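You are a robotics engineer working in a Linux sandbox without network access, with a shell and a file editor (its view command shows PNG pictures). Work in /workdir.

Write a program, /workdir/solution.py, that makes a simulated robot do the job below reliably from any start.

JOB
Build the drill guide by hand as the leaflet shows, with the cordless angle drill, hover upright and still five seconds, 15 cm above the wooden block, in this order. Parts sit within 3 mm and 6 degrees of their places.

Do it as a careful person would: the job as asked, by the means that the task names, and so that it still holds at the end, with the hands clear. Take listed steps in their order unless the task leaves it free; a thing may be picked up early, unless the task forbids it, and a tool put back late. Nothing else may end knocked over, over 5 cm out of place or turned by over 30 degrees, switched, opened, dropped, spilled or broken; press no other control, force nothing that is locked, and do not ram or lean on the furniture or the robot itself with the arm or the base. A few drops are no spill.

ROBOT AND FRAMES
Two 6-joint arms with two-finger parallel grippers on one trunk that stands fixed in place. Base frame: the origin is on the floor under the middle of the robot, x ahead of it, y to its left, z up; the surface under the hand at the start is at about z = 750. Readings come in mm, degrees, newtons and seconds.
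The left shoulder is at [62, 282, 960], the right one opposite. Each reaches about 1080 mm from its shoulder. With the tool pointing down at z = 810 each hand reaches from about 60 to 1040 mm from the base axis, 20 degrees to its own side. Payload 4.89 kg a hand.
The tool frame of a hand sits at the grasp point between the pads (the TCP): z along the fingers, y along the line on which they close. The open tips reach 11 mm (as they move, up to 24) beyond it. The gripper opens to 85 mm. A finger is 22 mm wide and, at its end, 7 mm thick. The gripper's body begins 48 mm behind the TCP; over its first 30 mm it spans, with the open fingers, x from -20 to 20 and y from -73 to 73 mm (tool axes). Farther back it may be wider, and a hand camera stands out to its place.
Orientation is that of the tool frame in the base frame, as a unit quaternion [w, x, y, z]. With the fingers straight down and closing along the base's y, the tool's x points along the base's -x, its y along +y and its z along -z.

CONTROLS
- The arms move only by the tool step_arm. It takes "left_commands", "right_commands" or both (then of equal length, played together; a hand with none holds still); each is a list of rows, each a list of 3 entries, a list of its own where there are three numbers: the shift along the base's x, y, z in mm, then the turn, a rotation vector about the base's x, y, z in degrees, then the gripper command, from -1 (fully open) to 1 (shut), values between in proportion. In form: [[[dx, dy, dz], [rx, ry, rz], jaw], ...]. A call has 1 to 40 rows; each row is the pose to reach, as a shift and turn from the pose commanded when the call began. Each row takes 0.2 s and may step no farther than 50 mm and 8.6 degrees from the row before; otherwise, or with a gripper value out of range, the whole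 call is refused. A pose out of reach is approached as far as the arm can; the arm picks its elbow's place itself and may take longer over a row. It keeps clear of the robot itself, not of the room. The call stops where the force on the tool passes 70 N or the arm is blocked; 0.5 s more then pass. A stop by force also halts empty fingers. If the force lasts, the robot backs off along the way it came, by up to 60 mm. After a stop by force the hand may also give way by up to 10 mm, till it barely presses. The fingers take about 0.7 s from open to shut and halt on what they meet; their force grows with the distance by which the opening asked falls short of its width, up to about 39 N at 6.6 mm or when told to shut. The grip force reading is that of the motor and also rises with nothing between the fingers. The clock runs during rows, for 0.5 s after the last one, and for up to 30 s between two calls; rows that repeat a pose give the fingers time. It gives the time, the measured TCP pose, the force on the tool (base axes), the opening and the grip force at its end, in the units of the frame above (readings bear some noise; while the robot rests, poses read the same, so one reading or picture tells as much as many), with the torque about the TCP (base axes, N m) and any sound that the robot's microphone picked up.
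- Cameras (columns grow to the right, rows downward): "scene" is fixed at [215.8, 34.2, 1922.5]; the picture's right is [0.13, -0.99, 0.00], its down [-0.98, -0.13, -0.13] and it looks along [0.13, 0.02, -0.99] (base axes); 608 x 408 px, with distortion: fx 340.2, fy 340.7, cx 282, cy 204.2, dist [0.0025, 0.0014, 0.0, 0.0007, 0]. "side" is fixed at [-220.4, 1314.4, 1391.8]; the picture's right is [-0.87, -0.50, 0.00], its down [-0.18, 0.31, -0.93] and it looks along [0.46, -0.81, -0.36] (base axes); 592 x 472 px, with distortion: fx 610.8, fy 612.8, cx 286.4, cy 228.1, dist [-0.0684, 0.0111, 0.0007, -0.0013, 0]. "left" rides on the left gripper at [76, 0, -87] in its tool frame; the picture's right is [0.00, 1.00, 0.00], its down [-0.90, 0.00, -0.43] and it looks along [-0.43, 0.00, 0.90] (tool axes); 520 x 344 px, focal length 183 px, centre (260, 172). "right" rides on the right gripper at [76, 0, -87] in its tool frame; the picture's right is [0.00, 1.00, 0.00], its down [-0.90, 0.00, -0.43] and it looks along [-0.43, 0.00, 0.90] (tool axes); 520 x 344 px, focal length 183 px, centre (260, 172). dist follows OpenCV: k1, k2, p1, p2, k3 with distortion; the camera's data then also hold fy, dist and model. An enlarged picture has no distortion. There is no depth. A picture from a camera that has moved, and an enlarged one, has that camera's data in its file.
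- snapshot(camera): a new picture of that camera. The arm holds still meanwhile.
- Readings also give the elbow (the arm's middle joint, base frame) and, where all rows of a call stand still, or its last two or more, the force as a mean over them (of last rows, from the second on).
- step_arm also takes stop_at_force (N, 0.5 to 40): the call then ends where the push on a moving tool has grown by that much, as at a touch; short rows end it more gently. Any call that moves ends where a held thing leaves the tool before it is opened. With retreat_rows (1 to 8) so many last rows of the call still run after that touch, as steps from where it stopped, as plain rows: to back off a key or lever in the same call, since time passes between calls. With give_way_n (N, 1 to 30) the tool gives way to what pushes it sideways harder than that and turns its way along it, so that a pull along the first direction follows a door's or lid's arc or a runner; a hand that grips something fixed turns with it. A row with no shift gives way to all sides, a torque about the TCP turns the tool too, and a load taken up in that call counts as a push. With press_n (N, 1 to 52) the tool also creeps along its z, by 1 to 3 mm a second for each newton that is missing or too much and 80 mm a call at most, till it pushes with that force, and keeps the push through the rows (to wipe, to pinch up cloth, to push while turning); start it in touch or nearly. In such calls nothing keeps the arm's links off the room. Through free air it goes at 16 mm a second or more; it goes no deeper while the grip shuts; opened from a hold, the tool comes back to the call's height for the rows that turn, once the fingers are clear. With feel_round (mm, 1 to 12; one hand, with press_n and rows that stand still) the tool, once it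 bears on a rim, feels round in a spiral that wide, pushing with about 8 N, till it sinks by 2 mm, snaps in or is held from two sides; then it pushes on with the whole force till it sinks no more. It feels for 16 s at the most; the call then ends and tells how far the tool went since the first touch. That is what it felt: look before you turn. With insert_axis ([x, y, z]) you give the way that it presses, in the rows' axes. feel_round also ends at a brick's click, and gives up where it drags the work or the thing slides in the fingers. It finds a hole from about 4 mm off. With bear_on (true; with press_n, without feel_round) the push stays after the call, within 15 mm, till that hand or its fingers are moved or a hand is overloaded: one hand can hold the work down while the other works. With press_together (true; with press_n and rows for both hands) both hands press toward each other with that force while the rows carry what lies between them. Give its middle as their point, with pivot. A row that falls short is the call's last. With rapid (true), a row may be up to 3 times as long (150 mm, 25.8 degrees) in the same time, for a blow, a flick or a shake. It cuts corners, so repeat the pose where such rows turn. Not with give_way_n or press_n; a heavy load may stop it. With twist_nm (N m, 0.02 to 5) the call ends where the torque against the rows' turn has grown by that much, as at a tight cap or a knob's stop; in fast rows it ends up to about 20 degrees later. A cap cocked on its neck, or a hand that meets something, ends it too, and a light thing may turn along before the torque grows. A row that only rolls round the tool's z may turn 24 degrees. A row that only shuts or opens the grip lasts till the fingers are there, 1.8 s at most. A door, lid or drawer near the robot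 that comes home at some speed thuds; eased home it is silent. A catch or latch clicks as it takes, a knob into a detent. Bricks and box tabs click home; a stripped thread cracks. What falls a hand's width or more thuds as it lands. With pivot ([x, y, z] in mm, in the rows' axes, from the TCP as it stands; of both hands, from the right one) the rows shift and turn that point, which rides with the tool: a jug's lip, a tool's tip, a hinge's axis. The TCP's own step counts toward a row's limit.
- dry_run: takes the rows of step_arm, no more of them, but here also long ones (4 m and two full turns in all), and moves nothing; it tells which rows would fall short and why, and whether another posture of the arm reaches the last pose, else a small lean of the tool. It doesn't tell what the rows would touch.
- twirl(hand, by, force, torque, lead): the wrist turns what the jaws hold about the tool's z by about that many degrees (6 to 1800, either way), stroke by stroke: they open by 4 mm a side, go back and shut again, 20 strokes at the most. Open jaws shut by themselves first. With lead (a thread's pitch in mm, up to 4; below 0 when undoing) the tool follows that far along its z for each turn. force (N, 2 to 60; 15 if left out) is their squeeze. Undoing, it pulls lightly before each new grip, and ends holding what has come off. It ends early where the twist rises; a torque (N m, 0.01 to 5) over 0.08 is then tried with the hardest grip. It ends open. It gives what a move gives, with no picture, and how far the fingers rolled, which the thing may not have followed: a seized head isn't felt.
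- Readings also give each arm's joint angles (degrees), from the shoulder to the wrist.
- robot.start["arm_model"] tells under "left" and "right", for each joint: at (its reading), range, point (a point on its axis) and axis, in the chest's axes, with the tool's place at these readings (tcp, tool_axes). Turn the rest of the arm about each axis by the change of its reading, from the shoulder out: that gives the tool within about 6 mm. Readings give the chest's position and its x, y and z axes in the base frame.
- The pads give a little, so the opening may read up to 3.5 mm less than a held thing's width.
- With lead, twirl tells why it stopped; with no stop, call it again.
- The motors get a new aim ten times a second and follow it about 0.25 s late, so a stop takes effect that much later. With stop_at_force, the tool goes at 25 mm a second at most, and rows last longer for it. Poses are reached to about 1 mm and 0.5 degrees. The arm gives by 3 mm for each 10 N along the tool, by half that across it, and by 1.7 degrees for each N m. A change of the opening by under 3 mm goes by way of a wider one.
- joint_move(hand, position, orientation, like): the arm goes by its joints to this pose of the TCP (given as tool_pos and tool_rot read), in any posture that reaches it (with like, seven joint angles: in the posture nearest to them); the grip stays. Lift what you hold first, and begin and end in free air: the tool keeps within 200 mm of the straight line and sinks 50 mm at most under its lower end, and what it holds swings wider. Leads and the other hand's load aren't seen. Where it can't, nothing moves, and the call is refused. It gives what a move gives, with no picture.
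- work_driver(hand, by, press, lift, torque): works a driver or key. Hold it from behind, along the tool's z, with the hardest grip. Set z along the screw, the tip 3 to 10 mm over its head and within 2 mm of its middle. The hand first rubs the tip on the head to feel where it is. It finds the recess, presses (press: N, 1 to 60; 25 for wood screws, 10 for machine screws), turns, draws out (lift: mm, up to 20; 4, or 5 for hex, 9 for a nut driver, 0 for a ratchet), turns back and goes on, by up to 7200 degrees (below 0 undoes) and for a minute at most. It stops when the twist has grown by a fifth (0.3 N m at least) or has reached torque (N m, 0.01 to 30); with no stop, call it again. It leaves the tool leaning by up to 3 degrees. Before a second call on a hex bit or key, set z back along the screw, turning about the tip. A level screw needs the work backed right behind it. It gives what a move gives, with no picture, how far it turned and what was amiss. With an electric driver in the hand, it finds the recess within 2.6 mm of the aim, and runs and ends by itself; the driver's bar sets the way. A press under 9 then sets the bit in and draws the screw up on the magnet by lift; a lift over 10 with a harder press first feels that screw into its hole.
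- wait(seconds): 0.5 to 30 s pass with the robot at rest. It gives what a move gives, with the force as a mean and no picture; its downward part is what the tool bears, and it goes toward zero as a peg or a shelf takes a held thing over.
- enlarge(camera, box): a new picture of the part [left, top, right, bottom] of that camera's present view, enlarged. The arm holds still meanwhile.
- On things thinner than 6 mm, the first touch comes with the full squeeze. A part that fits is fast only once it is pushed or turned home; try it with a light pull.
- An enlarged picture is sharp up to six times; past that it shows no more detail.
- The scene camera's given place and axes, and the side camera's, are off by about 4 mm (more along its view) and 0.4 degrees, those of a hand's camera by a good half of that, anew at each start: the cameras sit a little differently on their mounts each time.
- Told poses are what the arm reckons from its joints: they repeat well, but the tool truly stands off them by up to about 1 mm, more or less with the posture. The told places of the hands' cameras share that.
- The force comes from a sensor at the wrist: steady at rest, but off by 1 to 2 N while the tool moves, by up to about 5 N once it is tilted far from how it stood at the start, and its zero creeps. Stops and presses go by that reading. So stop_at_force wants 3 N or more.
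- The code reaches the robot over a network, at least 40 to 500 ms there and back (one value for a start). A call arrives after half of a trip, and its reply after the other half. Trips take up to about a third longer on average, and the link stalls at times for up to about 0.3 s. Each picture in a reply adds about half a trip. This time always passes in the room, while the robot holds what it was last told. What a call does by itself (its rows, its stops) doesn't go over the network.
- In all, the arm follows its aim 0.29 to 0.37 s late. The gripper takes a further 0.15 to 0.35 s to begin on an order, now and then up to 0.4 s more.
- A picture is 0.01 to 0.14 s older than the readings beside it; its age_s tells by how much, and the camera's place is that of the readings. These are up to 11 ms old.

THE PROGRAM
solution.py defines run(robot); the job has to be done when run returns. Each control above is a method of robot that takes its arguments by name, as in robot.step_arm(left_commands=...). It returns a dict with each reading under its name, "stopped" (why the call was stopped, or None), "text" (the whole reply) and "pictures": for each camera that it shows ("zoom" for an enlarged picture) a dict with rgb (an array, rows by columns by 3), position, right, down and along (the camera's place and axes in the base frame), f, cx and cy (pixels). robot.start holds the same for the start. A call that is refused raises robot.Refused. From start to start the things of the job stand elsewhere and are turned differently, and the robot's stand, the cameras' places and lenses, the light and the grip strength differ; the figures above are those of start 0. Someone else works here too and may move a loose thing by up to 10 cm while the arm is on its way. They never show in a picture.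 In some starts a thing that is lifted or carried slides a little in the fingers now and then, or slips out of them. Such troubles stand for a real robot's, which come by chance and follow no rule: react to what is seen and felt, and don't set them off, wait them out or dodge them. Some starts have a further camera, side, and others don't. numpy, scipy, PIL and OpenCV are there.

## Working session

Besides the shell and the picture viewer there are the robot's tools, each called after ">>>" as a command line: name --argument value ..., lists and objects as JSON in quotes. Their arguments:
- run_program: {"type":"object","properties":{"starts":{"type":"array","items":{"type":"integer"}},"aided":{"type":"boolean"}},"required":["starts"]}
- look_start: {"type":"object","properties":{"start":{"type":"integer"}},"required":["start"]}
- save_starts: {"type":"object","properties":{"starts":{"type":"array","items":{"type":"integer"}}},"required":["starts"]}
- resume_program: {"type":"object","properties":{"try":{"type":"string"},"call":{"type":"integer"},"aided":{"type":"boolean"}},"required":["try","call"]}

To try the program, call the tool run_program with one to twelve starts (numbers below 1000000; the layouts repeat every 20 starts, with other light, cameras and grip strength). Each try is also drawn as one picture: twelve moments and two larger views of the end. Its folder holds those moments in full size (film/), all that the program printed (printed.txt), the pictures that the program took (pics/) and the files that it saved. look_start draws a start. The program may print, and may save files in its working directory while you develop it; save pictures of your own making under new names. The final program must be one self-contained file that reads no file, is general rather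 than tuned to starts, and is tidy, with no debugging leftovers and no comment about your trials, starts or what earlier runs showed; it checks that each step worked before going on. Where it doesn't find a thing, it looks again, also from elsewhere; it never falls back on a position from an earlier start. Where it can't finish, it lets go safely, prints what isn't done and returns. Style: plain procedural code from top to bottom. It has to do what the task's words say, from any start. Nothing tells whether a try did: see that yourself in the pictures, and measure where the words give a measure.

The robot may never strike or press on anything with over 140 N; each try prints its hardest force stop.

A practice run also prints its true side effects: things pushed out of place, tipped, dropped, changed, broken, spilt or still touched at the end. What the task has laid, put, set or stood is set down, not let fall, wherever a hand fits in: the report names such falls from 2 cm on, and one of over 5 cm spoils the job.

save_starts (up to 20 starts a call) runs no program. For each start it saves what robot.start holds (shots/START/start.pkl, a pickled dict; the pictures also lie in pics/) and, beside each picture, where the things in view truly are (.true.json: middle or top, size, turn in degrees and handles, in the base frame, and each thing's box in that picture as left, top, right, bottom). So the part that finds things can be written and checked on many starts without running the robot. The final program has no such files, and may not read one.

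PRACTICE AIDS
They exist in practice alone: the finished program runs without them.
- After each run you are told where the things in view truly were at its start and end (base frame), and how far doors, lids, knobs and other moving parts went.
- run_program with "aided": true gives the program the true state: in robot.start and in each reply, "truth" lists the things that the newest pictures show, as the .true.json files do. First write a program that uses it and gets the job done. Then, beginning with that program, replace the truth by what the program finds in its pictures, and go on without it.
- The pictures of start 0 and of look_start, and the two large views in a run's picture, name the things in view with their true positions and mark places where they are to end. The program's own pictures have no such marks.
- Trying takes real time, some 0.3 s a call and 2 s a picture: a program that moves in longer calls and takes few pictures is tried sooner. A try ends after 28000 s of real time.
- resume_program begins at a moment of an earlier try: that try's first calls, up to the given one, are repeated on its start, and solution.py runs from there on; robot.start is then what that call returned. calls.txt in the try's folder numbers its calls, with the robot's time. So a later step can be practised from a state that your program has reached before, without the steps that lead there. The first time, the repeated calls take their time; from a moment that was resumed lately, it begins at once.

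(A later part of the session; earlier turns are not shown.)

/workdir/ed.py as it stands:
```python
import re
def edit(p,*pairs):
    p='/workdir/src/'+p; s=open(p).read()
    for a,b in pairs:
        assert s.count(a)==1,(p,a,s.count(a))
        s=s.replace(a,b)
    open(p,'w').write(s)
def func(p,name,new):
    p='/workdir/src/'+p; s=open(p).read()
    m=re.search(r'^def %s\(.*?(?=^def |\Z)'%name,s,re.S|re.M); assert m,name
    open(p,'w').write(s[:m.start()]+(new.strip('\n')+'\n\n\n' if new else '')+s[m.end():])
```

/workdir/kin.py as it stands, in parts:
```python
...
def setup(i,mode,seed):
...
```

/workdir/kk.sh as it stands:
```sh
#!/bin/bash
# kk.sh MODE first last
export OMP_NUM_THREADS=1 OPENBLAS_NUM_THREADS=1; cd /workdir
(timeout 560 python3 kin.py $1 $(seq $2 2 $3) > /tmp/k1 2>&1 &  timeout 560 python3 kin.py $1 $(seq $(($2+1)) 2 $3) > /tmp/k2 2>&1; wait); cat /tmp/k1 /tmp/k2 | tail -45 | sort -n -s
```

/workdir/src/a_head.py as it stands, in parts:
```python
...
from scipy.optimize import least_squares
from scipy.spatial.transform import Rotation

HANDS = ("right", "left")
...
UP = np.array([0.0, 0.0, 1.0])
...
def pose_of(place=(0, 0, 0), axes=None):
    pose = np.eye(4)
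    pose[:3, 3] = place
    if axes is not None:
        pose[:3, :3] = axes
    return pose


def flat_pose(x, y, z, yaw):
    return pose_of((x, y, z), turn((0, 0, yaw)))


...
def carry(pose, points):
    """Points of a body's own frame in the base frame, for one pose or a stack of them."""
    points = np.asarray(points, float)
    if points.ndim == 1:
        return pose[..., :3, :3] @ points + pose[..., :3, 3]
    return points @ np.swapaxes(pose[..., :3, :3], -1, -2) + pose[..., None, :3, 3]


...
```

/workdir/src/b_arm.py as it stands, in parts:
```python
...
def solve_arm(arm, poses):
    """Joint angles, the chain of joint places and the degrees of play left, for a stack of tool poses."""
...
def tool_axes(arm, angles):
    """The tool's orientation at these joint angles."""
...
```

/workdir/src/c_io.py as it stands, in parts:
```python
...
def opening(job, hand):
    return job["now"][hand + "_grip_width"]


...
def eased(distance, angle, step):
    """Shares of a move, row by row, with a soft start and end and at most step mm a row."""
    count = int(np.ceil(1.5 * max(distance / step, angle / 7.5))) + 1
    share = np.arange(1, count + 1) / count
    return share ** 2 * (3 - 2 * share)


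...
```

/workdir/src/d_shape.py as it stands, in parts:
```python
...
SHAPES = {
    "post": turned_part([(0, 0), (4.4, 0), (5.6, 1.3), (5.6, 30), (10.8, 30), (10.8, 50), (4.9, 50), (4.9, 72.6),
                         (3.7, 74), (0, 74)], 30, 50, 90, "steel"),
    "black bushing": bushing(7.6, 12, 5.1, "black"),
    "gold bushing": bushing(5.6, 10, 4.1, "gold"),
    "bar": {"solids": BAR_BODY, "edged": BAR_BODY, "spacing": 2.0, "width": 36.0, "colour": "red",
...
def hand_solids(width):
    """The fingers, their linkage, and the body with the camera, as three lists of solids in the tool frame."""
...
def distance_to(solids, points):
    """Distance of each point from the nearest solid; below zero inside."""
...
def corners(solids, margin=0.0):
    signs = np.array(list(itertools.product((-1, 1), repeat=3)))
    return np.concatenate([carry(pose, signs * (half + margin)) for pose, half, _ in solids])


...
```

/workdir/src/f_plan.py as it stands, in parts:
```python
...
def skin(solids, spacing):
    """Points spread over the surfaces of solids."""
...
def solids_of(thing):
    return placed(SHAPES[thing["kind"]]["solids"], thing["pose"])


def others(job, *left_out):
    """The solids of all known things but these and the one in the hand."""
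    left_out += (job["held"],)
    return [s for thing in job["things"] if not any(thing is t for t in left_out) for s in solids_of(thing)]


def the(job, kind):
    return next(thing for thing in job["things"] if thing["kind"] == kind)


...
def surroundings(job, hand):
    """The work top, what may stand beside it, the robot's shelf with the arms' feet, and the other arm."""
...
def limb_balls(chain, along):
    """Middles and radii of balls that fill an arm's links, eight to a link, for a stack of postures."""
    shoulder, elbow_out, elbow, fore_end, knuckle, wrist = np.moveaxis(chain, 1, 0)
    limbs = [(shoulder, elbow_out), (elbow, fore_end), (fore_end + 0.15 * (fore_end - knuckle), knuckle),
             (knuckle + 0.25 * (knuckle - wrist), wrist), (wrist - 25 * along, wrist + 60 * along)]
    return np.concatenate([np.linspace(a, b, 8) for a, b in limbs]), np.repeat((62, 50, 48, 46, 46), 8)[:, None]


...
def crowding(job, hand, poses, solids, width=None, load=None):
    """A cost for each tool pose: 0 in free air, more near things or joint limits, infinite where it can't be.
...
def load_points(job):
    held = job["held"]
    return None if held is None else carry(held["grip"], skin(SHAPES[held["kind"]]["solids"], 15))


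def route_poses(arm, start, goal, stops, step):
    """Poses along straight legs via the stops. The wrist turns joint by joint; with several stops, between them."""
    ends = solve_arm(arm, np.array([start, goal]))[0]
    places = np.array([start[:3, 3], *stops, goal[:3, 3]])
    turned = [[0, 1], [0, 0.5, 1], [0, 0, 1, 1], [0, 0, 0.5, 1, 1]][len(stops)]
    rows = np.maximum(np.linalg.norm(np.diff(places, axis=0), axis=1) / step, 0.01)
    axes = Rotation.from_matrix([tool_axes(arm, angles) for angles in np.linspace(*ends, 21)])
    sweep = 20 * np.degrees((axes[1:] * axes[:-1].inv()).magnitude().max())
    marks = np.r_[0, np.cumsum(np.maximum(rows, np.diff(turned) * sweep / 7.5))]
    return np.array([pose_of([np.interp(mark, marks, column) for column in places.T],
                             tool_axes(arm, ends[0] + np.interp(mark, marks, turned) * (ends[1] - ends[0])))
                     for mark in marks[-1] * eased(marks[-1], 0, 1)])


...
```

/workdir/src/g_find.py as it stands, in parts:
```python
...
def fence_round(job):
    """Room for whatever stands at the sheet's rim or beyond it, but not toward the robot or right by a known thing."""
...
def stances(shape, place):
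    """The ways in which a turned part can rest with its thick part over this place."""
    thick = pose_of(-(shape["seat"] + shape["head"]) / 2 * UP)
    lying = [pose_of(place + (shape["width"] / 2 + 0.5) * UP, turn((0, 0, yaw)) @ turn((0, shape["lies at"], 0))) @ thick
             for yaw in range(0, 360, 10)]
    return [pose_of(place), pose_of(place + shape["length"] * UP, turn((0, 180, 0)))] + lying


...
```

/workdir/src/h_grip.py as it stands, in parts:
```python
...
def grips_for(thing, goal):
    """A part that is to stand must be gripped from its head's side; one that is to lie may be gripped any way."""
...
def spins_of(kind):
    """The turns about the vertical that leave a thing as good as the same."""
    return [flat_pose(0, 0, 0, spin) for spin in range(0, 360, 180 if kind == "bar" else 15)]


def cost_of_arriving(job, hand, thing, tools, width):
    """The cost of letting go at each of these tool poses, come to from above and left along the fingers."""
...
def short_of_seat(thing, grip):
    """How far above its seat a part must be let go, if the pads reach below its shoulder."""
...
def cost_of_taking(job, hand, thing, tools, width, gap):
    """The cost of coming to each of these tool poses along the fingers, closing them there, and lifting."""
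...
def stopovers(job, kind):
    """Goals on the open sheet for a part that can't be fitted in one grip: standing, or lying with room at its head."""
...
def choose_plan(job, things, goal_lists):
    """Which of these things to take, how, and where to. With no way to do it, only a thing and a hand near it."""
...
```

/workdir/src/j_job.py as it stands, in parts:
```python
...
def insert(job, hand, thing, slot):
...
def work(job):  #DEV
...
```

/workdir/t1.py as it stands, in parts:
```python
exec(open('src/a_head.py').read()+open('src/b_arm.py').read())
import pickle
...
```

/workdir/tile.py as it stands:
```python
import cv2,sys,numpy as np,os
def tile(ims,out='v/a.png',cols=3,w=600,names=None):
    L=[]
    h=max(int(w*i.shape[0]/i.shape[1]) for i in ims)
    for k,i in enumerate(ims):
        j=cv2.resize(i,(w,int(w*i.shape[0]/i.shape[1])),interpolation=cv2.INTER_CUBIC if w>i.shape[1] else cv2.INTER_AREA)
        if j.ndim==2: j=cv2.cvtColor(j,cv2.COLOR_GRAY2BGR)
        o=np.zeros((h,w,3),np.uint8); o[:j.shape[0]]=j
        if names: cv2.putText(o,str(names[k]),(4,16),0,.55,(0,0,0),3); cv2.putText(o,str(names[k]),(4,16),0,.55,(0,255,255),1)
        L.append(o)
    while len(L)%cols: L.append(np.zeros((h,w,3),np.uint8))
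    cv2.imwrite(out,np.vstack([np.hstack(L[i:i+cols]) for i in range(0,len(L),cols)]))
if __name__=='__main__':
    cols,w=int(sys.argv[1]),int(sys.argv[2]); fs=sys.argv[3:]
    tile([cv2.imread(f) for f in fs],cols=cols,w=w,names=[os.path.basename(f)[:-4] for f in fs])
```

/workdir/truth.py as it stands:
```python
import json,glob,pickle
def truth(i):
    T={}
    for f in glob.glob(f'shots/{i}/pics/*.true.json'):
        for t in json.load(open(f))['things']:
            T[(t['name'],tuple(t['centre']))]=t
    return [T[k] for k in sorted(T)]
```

```bash
cd /workdir && cat > t12.py <<'E'
import kin
from kin import *
import io,contextlib
_fr=kin.find_route
def why(job,hand,poses,solids,load):
    ang,chain,play=solve_arm(job['arm'][hand],poses); balls,radii=limb_balls(chain,poses[:,:3,2]); S=solids+surroundings(job,hand)
    f,l,b=hand_solids(opening(job,hand))
    out={'play':play-4,'self':np.min([(np.linalg.norm(balls-carry(poses,p),axis=-1)-radii)[:16].min(0)-75 for p in ((85,0,-100),(0,0,-30))],0),'limb':(distance_to(S,balls[4:])-radii[4:]).min(0)-12}
    for n,p,m in [('body',skin(b,20),9),('link',skin(l,18),4),('fing',skin(f,7),.8)]+([] if load is None else [('load',load,8)]): out[n]=distance_to(S,carry(poses,p)).min(1)-m
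    return ang,out
def fr(job,hand,goal,step):
    r=_fr(job,hand,goal,step)
    if r is None:
        a=job['aim'][hand]; ang,o=why(job,hand,np.array([a,goal]),others(job),load_points(job))
        print(hand,a[:3,3].round(),a[:3,2],'->',goal[:3,3].round(),goal[:3,2],ang.round().tolist(),{k:v.round().tolist() for k,v in o.items()},file=sys.stderr)
    return r
kin.find_route=fr; kin.ATTEMPTS=1
if __name__=='__main__':
  for s in map(int,sys.argv[1:]):
    print(s); job=setup(s%20,'plain' if s<20 else 'drop',s)
    with contextlib.redirect_stdout(io.StringIO()): kin.work(job)
E
OMP_NUM_THREADS=1 python3 -u t12.py 2 6 23 25 26 28 37 2>&1
```

```text
2
left [ 559. -127.  843.] [ 0.44  0.44 -0.79] -> [601. -97. 868.] [ 0.5   0.   -0.87] [[49.0, 48.0, 73.0, 119.0, 128.0, -130.0], [39.0, 38.0, 92.0, 155.0, 108.0, 35.0]] {'play': [33.0, 53.0], 'self': [46.0, 80.0], 'limb': [68.0, 79.0], 'body': [92.0, 83.0], 'link': [28.0, 60.0], 'fing': [21.0, 28.0]}
6
left [ 588.  -64. 1166.] [ 0.44  0.44 -0.79] -> [675.  60. 913.] [ 0.78  0.37 -0.5 ] [[44.0, 31.0, 54.0, 86.0, 128.0, -137.0], [34.0, 42.0, 99.0, 183.0, 138.0, 40.0]] {'play': [33.0, 23.0], 'self': [54.0, 29.0], 'limb': [84.0, 62.0], 'body': [218.0, 54.0], 'link': [190.0, 46.0], 'fing': [159.0, 24.0]}
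23
left [ 594. -275.  864.] [ 0.34 -0.   -0.94] -> [ 541. -314.  840.] [ 0.47  0.17 -0.87] [[48.0, 56.0, 54.0, 123.0, 105.0, 76.0], [56.0, 62.0, 46.0, 116.0, 119.0, -106.0]] {'play': [38.0, 30.0], 'self': [117.0, 25.0], 'limb': [72.0, 68.0], 'body': [103.0, 75.0], 'link': [90.0, 49.0], 'fing': [59.0, 40.0]}
25
left [840. 167. 986.] [ 0.24 -0.24 -0.94] -> [829.  93. 953.] [ 0.75  0.43 -0.5 ] [[5.0, 38.0, 68.0, 121.0, 77.0, 66.0], [26.0, 50.0, 75.0, 170.0, 136.0, -144.0]] {'play': [52.0, 25.0], 'self': [153.0, 55.0], 'limb': [83.0, 87.0], 'body': [43.0, 99.0], 'link': [51.0, 59.0], 'fing': [68.0, 46.0], 'load': [43.0, 15.0]}
26
left [627. 270. 983.] [ 0.34 -0.   -0.94] -> [673. 219. 953.] [ 0.63  0.59 -0.5 ] [[2.0, 8.0, 113.0, 141.0, 91.0, 122.0], [23.0, 32.0, 108.0, 175.0, 142.0, -131.0]] {'play': [47.0, 19.0], 'self': [144.0, 36.0], 'limb': [90.0, 76.0], 'body': [72.0, 58.0], 'link': [75.0, 32.0], 'fing': [72.0, 46.0], 'load': [63.0, 15.0]}
28
left [506. -87. 864.] [ 0.    0.34 -0.94] -> [ 441. -114.  840.] [ 0.47  0.17 -0.87] [[42.0, 40.0, 75.0, 102.0, 105.0, 104.0], [53.0, 35.0, 100.0, 144.0, 119.0, -110.0]] {'play': [56.0, 42.0], 'self': [117.0, 30.0], 'limb': [73.0, 78.0], 'body': [79.0, 75.0], 'link': [72.0, 43.0], 'fing': [51.0, 39.0]}
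37
left [624. 281. 960.] [-0.24  0.24 -0.94] -> [637. 256. 927.] [ 0.61  0.61 -0.5 ] [[6.0, 24.0, 86.0, 94.0, 102.0, 68.0], [21.0, 31.0, 116.0, 182.0, 143.0, -131.0]] {'play': [59.0, 18.0], 'self': [121.0, 36.0], 'limb': [85.0, 55.0], 'body': [77.0, 63.0], 'link': [74.0, 67.0], 'fing': [80.0, 54.0], 'load': [62.0, 15.0]}
```

```bash
cd /workdir && cat > t13.py <<'E'
from t12 import *
job=setup(2,'plain',2); hand='left'; arm=job['arm'][hand]
def fk(ang):
    R=tool_axes(arm,ang); r=least_squares(lambda p:(solve_arm(arm,pose_of(p,R)[None])[0][0]-ang)[:3],np.array([550,100,1150.])+260*R[:,2]); return pose_of(r.x,R)
for nod in (60,90,120,150,180,200):
    print('nod',nod)
    for sway in (50,90,105,120,140):
        P=np.array([fk(np.array([20,30,90,nod,sway,0.]))])[0]
        poses=np.array([P@flat_pose(0,0,0,-r) for r in range(-150,151,30)]); a,o=why(job,hand,poses,[],None)
        print('  ',sway,a[0].round()[3:],o['self'].round().astype(int))
E
python3 t13.py
```

```text
nod 60
   50 [  60.   50. -150.] [168 146 125 112 108 123 147 169 187 197 196]
   90 [  60.   90. -150.] [117  85  55  40  39  62  98 133 145 145 145]
   105 [  60.  105. -150.] [ 97  62  28   9  11  34  73 112 116 116 116]
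   120 [  60.  120. -150.] [ 78  42   4 -21 -17   5  46  86  86  86  86]
   140 [  60.  140. -150.] [ 46  23 -17 -54 -61 -32   8  46  46  46  46]
nod 90
   50 [  90.   50. -150.] [168 146 125 112 112 126 147 169 187 197 196]
   90 [  90.   90. -150.] [117  85  55  40  46  71 103 133 145 145 145]
   105 [  90.  105. -150.] [ 97  62  28   9  16  44  79 112 116 116 116]
   120 [  90.  120. -150.] [ 78  42   4 -21 -17  14  52  86  86  86  86]
   140 [  90.  140. -150.] [ 46  23 -17 -54 -61 -29  12  46  46  46  46]
nod 120
   50 [ 120.   50. -150.] [168 146 125 112 112 126 147 169 187 197 196]
   90 [ 120.   90. -150.] [117  85  55  40  46  71 103 133 145 145 145]
   105 [ 120.  105. -150.] [ 97  62  28   9  16  44  79 112 116 116 116]
   120 [ 120.  120. -150.] [ 78  42   4 -21 -17  14  52  86  86  86  86]
   140 [ 120.  140. -150.] [ 46  23 -17 -54 -61 -29  12  46  46  46  46]
nod 150
   50 [ 150.   50. -150.] [168 146 125 112 112 126 147 169 187 197 196]
   90 [ 150.   90. -150.] [117  85  55  40  46  71 103 133 145 145 145]
   105 [ 150.  105. -150.] [ 97  62  28   9  16  44  79 112 116 116 116]
   120 [ 150.  120. -150.] [ 78  42   4 -21 -17  14  52  86  86  86  86]
   140 [ 150.  140. -150.] [ 46  23 -17 -54 -61 -29  12  46  46  46  46]
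nod 180
   50 [ 180.   50. -150.] [168 146 125 112 112 126 147 169 187 197 196]
   90 [ 180.   90. -150.] [117  85  55  40  46  71 103 133 145 145 145]
   105 [ 180.  105. -150.] [ 97  62  28   9  16  44  79 112 116 116 116]
   120 [ 180.  120. -150.] [ 78  42   4 -21 -17  14  52  86  86  86  86]
   140 [ 180.  140. -150.] [ 46  23 -17 -54 -61 -29  12  46  46  46  46]
nod 200
   50 [ 200.   50. -150.] [168 146 125 112 112 126 147 169 187 197 196]
   90 [ 200.   90. -150.] [117  85  55  40  46  71 103 133 145 145 145]
   105 [ 200.  105. -150.] [ 97  62  28   9  16  44  79 112 116 116 116]
   120 [ 200.  120. -150.] [ 78  42   4 -21 -17  14  52  86  86  86  86]
   140 [ 200.  140. -150.] [ 46  23 -17 -54 -61 -29  12  46  46  46  46]
```

```bash
cd /workdir && python3 - <<'E'
import sys; sys.path.insert(0,'/workdir')
from ed import *
edit('a_head.py',('import Rotation\n','import Rotation, Slerp\n'))
func('f_plan.py','route_poses','''
def wrist_path(arm, start, goal):
    """The tool's orientation as a function of the share turned, joint by joint, and the degrees that it sweeps.

    Where the camera has to swing past the forearm, the wrist straightens meanwhile.
    """
    ends = solve_arm(arm, np.array([start, goal]))[0]
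    angles, middling = np.linspace(*ends, 41), np.minimum(2 - np.abs(np.linspace(-2, 2, 41)), 1)
    if ends[:, 5].min() < -45 < ends[:, 5].max():
        angles[:, 4] -= np.maximum(angles[:, 4] - 97, 0) * middling * min(np.ptp(ends[:, 5]) / 60, 1)
    axes = Rotation.from_matrix([tool_axes(arm, row) for row in angles])
    swept = np.r_[0, np.cumsum(np.degrees((axes[1:] * axes[:-1].inv()).magnitude()) + 1e-6)]
    return Slerp(swept / swept[-1], axes), swept[-1]


def route_poses(places, wrist, step):
    """Poses along straight legs through these places. With over two legs, the wrist is still on the first and last."""
    axes_at, sweep = wrist
    turned = [[0, 1], [0, 0.5, 1], [0, 0, 1, 1], [0, 0, 0.5, 1, 1]][len(places) - 2]
    rows = np.maximum(np.linalg.norm(np.diff(places, axis=0), axis=1) / step, 0.01)
    marks = np.r_[0, np.cumsum(np.maximum(rows, np.diff(turned) * sweep / 7.5))]
    along = marks[-1] * eased(marks[-1], 0, 1)
    return np.array([pose_of([np.interp(mark, marks, column) for column in places.T], axes)
                     for mark, axes in zip(along, axes_at(np.interp(along, marks, turned)).as_matrix())])
''')
func('f_plan.py','find_route','''
def ways_between(job, hand, start, goal):
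    """Lists of places that lead from one tool pose to another: straight, over the top, or by way of open air."""
    a, b = start[:3, 3], goal[:3, 3]
    behind_a, behind_b = carry(start, -130 * UP), carry(goal, -130 * UP)
    stops = [[], [behind_a, behind_b]]
    for height in job["sheet"] + np.array([150, 220, 300, 400, 480, 560]):
        over_a, over_b = np.r_[a[:2], max(height, a[2])], np.r_[b[:2], max(height, b[2])]
        middle = np.r_[job["arm"][hand]["foot"][:2] * (1, 0.6) + (380, 0), height]
        stops += [[over_a, over_b], [(over_a + over_b) / 4 + middle / 2], [middle], [over_a, middle],
                  [middle, over_b], [over_a, middle, over_b], [behind_a, middle, behind_b]]
    return [np.array([a, *via, b]) for via in stops]


def find_route(job, hand, goal, step):
    """The poses along the shortest way to the goal that keeps well clear of everything, or None."""
    start, solids, load = job["aim"][hand], others(job), load_points(job)
    ways, wrist = ways_between(job, hand, start, goal), wrist_path(job["arm"][hand], start, goal)
    lengths = [np.linalg.norm(np.diff(way, axis=0), axis=1).sum() / 300 for way in ways]
    at_ends = crowding(job, hand, np.array([start, goal]), solids, load=load)
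    best, lowest = None, np.inf
    for i in np.argsort(lengths):
        if lengths[i] >= lowest - 0.2:
            break
        poses = route_poses(ways[i], wrist, 20.0)
        cost = crowding(job, hand, poses, solids, load=load)
        from_ends = np.linalg.norm(poses[:, :3, 3] - ways[i][[0, -1], None], axis=-1)
        if np.isinf(at_ends[0]):
            cost[from_ends[0] < 30] = 0
        excused = np.minimum(at_ends, 8) @ np.exp(-from_ends / 40)
        total = lengths[i] + 2 * max((cost - excused).max(), 0)
        if total < lowest:
            best, lowest = ways[i], total
    return None if best is None else route_poses(best, wrist, step)
''')
E
./kk.sh drop 20 39; cat > t14.py <<'E'
from kin import *
from tile import tile
ims=[]
for s in map(int,sys.argv[1:]):
    job=setup(s%20,'drop' if s>19 else 'plain',s); im=np.full((400,400,3),255,np.uint8); c=job['plywood'][:2,3]
    def poly(sol,col):
        p=(200-(corners([sol])[:,:2]-c)[:,::-1]*.55).astype(np.int32); cv2.polylines(im,[cv2.convexHull(p)],True,col,1)
    for f in job['fence']: poly(f,(200,200,200))
    for t in job['things']:
        col=(0,0,0)
        if 'profile' in SHAPES[t['kind']]:
            col=(0,150,0) if 'tool' in choose_plan(job,[t],stopovers(job,t['kind'])) else (0,0,255)
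        for sol in solids_of(t): poly(sol,col)
    ims.append(im)
tile(ims,cols=4,w=400,names=sys.argv[1:])
E
python3 t14.py 4 22 23 24 27 29 36 38
```

```text
20 cpu 18 sim 410 OK posR4.6 posR1.7 barL0.3 blaL7.7>lie blaR4.3 golL10.8 golL1.1 driL3.3 [] 0
21 cpu 17 sim 335 OK posL7.2 posL4.3 barL0.9 blaL0.9 golL1.0 golL2.7 driL3.2 [] 0
22 cpu 2 sim 81 FAIL  ['#1 TROUBLE no hand can get at the post', '#1 TROUBLE no hand can get at the post'] 0
23 cpu 8 sim 182 FAIL posR4.5>lie posL4.2 ['#1 TROUBLE no hand can get at the post', '#1 TROUBLE no hand can get at the post'] 0
24 cpu 20 sim 324 FAIL posL6.4 posL10.9 barL0.1 blaL8.0>lie blaL5.4 golL1.0 ['#1 TROUBLE no hand can get at the gold bushing', '#1 TROUBLE no hand can get at the gold bushing'] 0
25 cpu 16 sim 357 FAIL posL4.1 posL5.2>lie posL3.6 barL0.8 blaL5.6>lie blaL4.5 golL12.4 ['#1 TROUBLE no hand can get at the gold bushing', '#1 TROUBLE no hand can get at the gold bushing'] 0
26 cpu 23 sim 308 FAIL posR3.3>lie posR4.6 posL0.8 barL1.1 blaL5.5 ["#1 TROUBLE the other hand can't get out of the way", '#1 TROUBLE no hand can get at the gold bushing'] 1
27 cpu 14 sim 246 FAIL posL4.3 posL1.0 barL0.9 blaL2.2 ['#1 TROUBLE no hand can get at the gold bushing', '#1 TROUBLE no hand can get at the gold bushing'] 0
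28 cpu 17 sim 387 OK posL6.9>lie posL4.3 posL1.1 barR8.4 blaR1.3 golR1.4 golR2.4 driR2.7 [] 0
29 cpu 18 sim 329 FAIL posL0.9 posL1.2 barL0.2 blaL6.2>lie blaL5.2 golR5.1 ['#1 TROUBLE no hand can get at the gold bushing', '#1 TROUBLE no hand can get at the gold bushing'] 0
30 cpu 18 sim 337 OK posR4.0 posR2.1 barR0.6 blaR5.7 golL8.3 golL1.0 driL3.3 [] 0
31 cpu 25 sim 431 OK posL6.9>lie posL4.4 posL1.8 barL0.6 blaL2.2 golL6.9 golL4.9>lie golL7.5 driL3.5 [] 0
32 cpu 19 sim 388 OK posL1.0 posL1.3 barL0.3 blaL6.8>lie blaL5.2 golL2.4 golL3.0 driL3.3 [] 0
33 cpu 21 sim 426 OK posL4.4>lie posL6.8 posL0.8 barL1.1 blaL8.1>lie blaR4.4 golR5.0 golR3.4 driR2.6 [] 0
34 cpu 18 sim 335 OK posL0.8 posL0.9 barL1.2 blaL5.5 golL1.0 golL1.1 driL3.4 [] 0
35 cpu 19 sim 354 OK posL8.6 posL0.9 barL1.5 blaL9.5 golL5.2 golL2.3 driR2.6 [] 0
36 cpu 2 sim 76 FAIL  ['#1 TROUBLE no hand can get at the post', '#1 TROUBLE no hand can get at the post'] 0
37 cpu 21 sim 381 OK posL5.2 posL6.4 barL0.9 blaL0.9 golR10.9 golL1.1 driL3.2 [] 0
38 cpu 5 sim 131 FAIL posL5.3 ['#1 TROUBLE no hand can get at the post', '#1 TROUBLE no hand can get at the post'] 0
39 cpu 19 sim 420 OK posR6.4>lie posR8.0>lie posR5.3 posR1.3 barR0.6 blaR1.5 golR5.5 golR1.2 driR2.6 [] 0
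```

View /workdir/v/a.png

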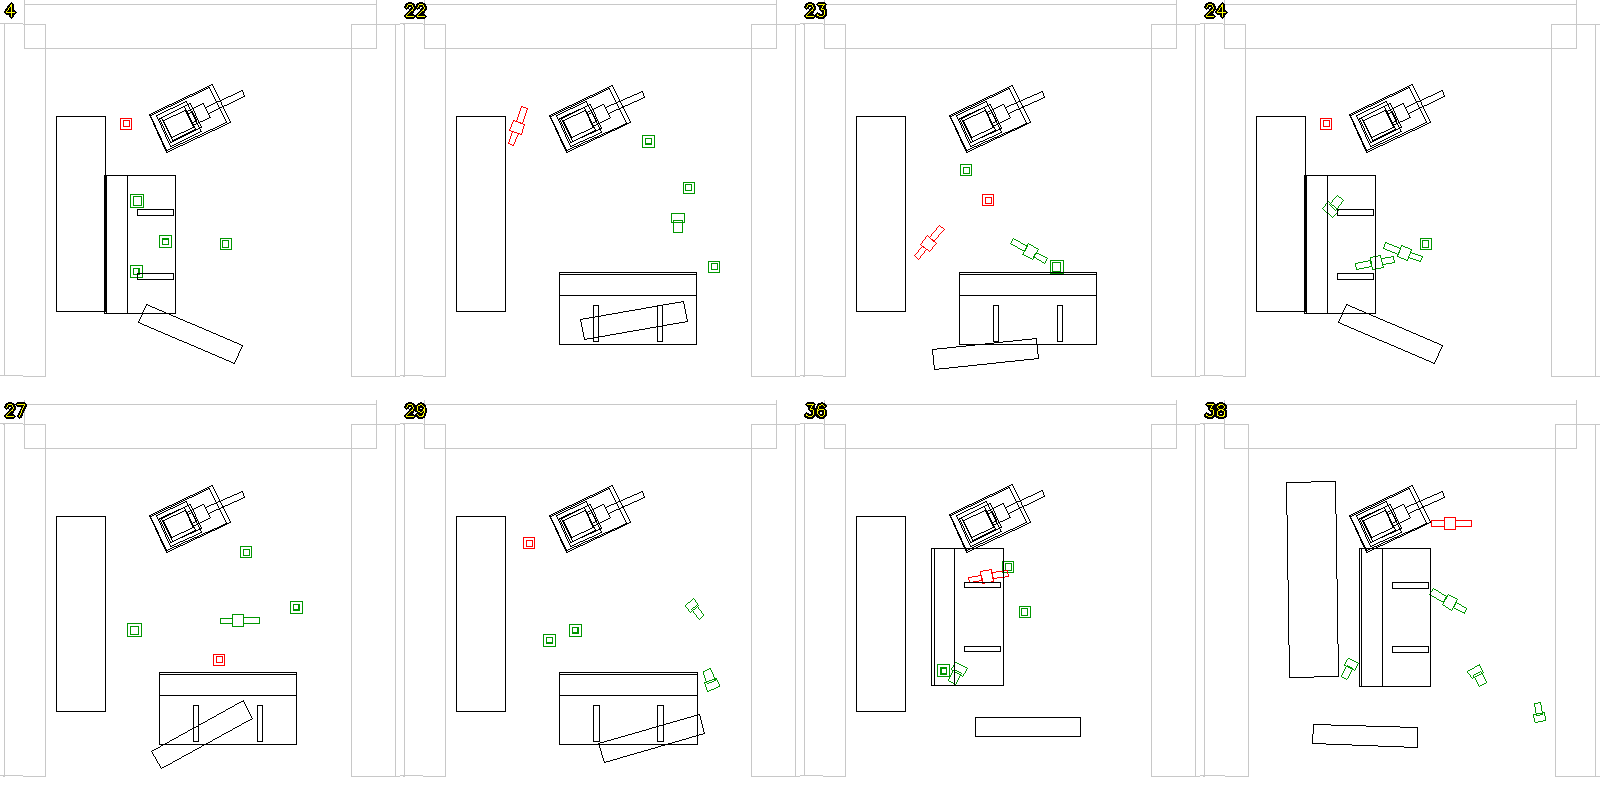

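```bash
cd /workdir && python3 - <<'E'
import sys; sys.path.insert(0,'/workdir')
from ed import *
func('h_grip.py','choose_grip','''
def choose_grip(job, hand, thing, goals):
    """The best plan by which this hand can take the thing and bring it to one of the goals.

    A goal has a pose, a cost and, if it is a seat in the guide, a slot.
    """
    tools, widths, gaps, cost = (np.array(column) for column in zip(*grips_for(thing, goals[0]["pose"])))
    for width, gap in set(zip(widths, gaps)):
        group = (widths == width) & (gaps == gap)
        cost[group] += cost_of_taking(job, hand, thing, thing["pose"] @ tools[group], width, gap)
    ends = np.array([goal["pose"] @ spin for goal in goals for spin in spins_of(thing["kind"])])
    best, tried = {"cost": np.inf, "arrival": 0.0}, set()
    for i in np.argsort(cost):
        if cost[i] + 0.7 * best["arrival"] >= best["cost"]:
            break
        apart_from_spin = tuple(np.round([*tools[i, 2], np.hypot(*tools[i, :2, 3])], 2))
        if apart_from_spin in tried:
            continue
        tried.add(apart_from_spin)
        short = short_of_seat(thing, np.linalg.inv(tools[i])) if "slot" in goals[0] else 0.0
        arrival = cost_of_arriving(job, hand, thing, pose_of(short * UP) @ ends @ tools[i], widths[i])
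        arrival = arrival.reshape(len(goals), -1).min(1)
        if cost[i] + arrival.min() < best["cost"]:
            best = {"thing": thing, "hand": hand, "goal": goals[arrival.argmin()], "tool": tools[i], "width": widths[i],
                    "gap": gaps[i], "cost": cost[i] + arrival.min(), "arrival": arrival.min()}
    return best
''')
E
cat > t15.py <<'E'
from kin import *
from tile import tile
rng=np.random.default_rng(int(sys.argv[1])); N=int(sys.argv[2]); im=np.full((800,800,3),255,np.uint8); fails=0; t0=time.time()
job=setup(10,'plain',10); c=job['plywood'][:2,3]; job['things']=[t for t in job['things'] if 'profile' not in SHAPES[t['kind']]]
def poly(sol,col):
    p=(400-(corners([sol])[:,:2]-c)[:,::-1]*1.1).astype(np.int32); cv2.polylines(im,[cv2.convexHull(p)],True,col,1)
for sol in others(job): poly(sol,(0,0,0))
n=0
while n<N:
    kind=['post','gold bushing','black bushing'][rng.integers(3)]; S=SHAPES[kind]; place=np.r_[c+rng.uniform((-150,-250),(220,170)),762]; k=rng.choice([0,1,rng.integers(2,38)],p=[.25,.05,.7])
    t={'kind':kind,'pose':stances(S,place)[k]}
    if distance_to(others(job),skin(solids_of(t),5)).min()<0 or (k==1 and kind=='post'): continue
    n+=1; job['things'].append(t); job['fence']=fence_round(job)
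    seat=the(job,'block')['pose']@pose_of((0,0,-30 if kind=='post' else 12))
    p=choose_plan(job,[t],[[{'pose':seat,'cost':0,'slot':0}]]+stopovers(job,kind)); fails+='tool' not in p
    for sol in solids_of(t): poly(sol,(0,0,255) if 'tool' not in p else (0,170,0) if 'slot' in p['goal'] else (255,120,0))
    job['things'].pop()
print(fails,N,time.time()-t0); cv2.imwrite('v/r%s.png'%sys.argv[1],im)
E
export OMP_NUM_THREADS=1; python3 t15.py 1 150 & python3 t15.py 2 150; wait; python3 tile.py 2 800 v/r1.png v/r2.png;  python3 kin.py plain 4 2 6
```

```text
22 150 56.770158767700195
22 150 61.28434634208679
4 cpu 11 sim 282 FAIL posL0.9 posL1.3 barL0.1 blaR1.1 golR1.0 ['#1 TROUBLE no hand can get at the gold bushing', '#1 TROUBLE no hand can get at the gold bushing'] 0
2 cpu 13 sim 341 OK posL1.9 posL6.7 barL0.5 blaL1.1 golL1.1 golL2.3 driL3.5 [] 0
6 cpu 18 sim 388 OK posR3.3>lie posR4.6 posL0.8 barL1.1 blaL0.9 golL2.9 golL4.0 driL3.6 [] 0
```

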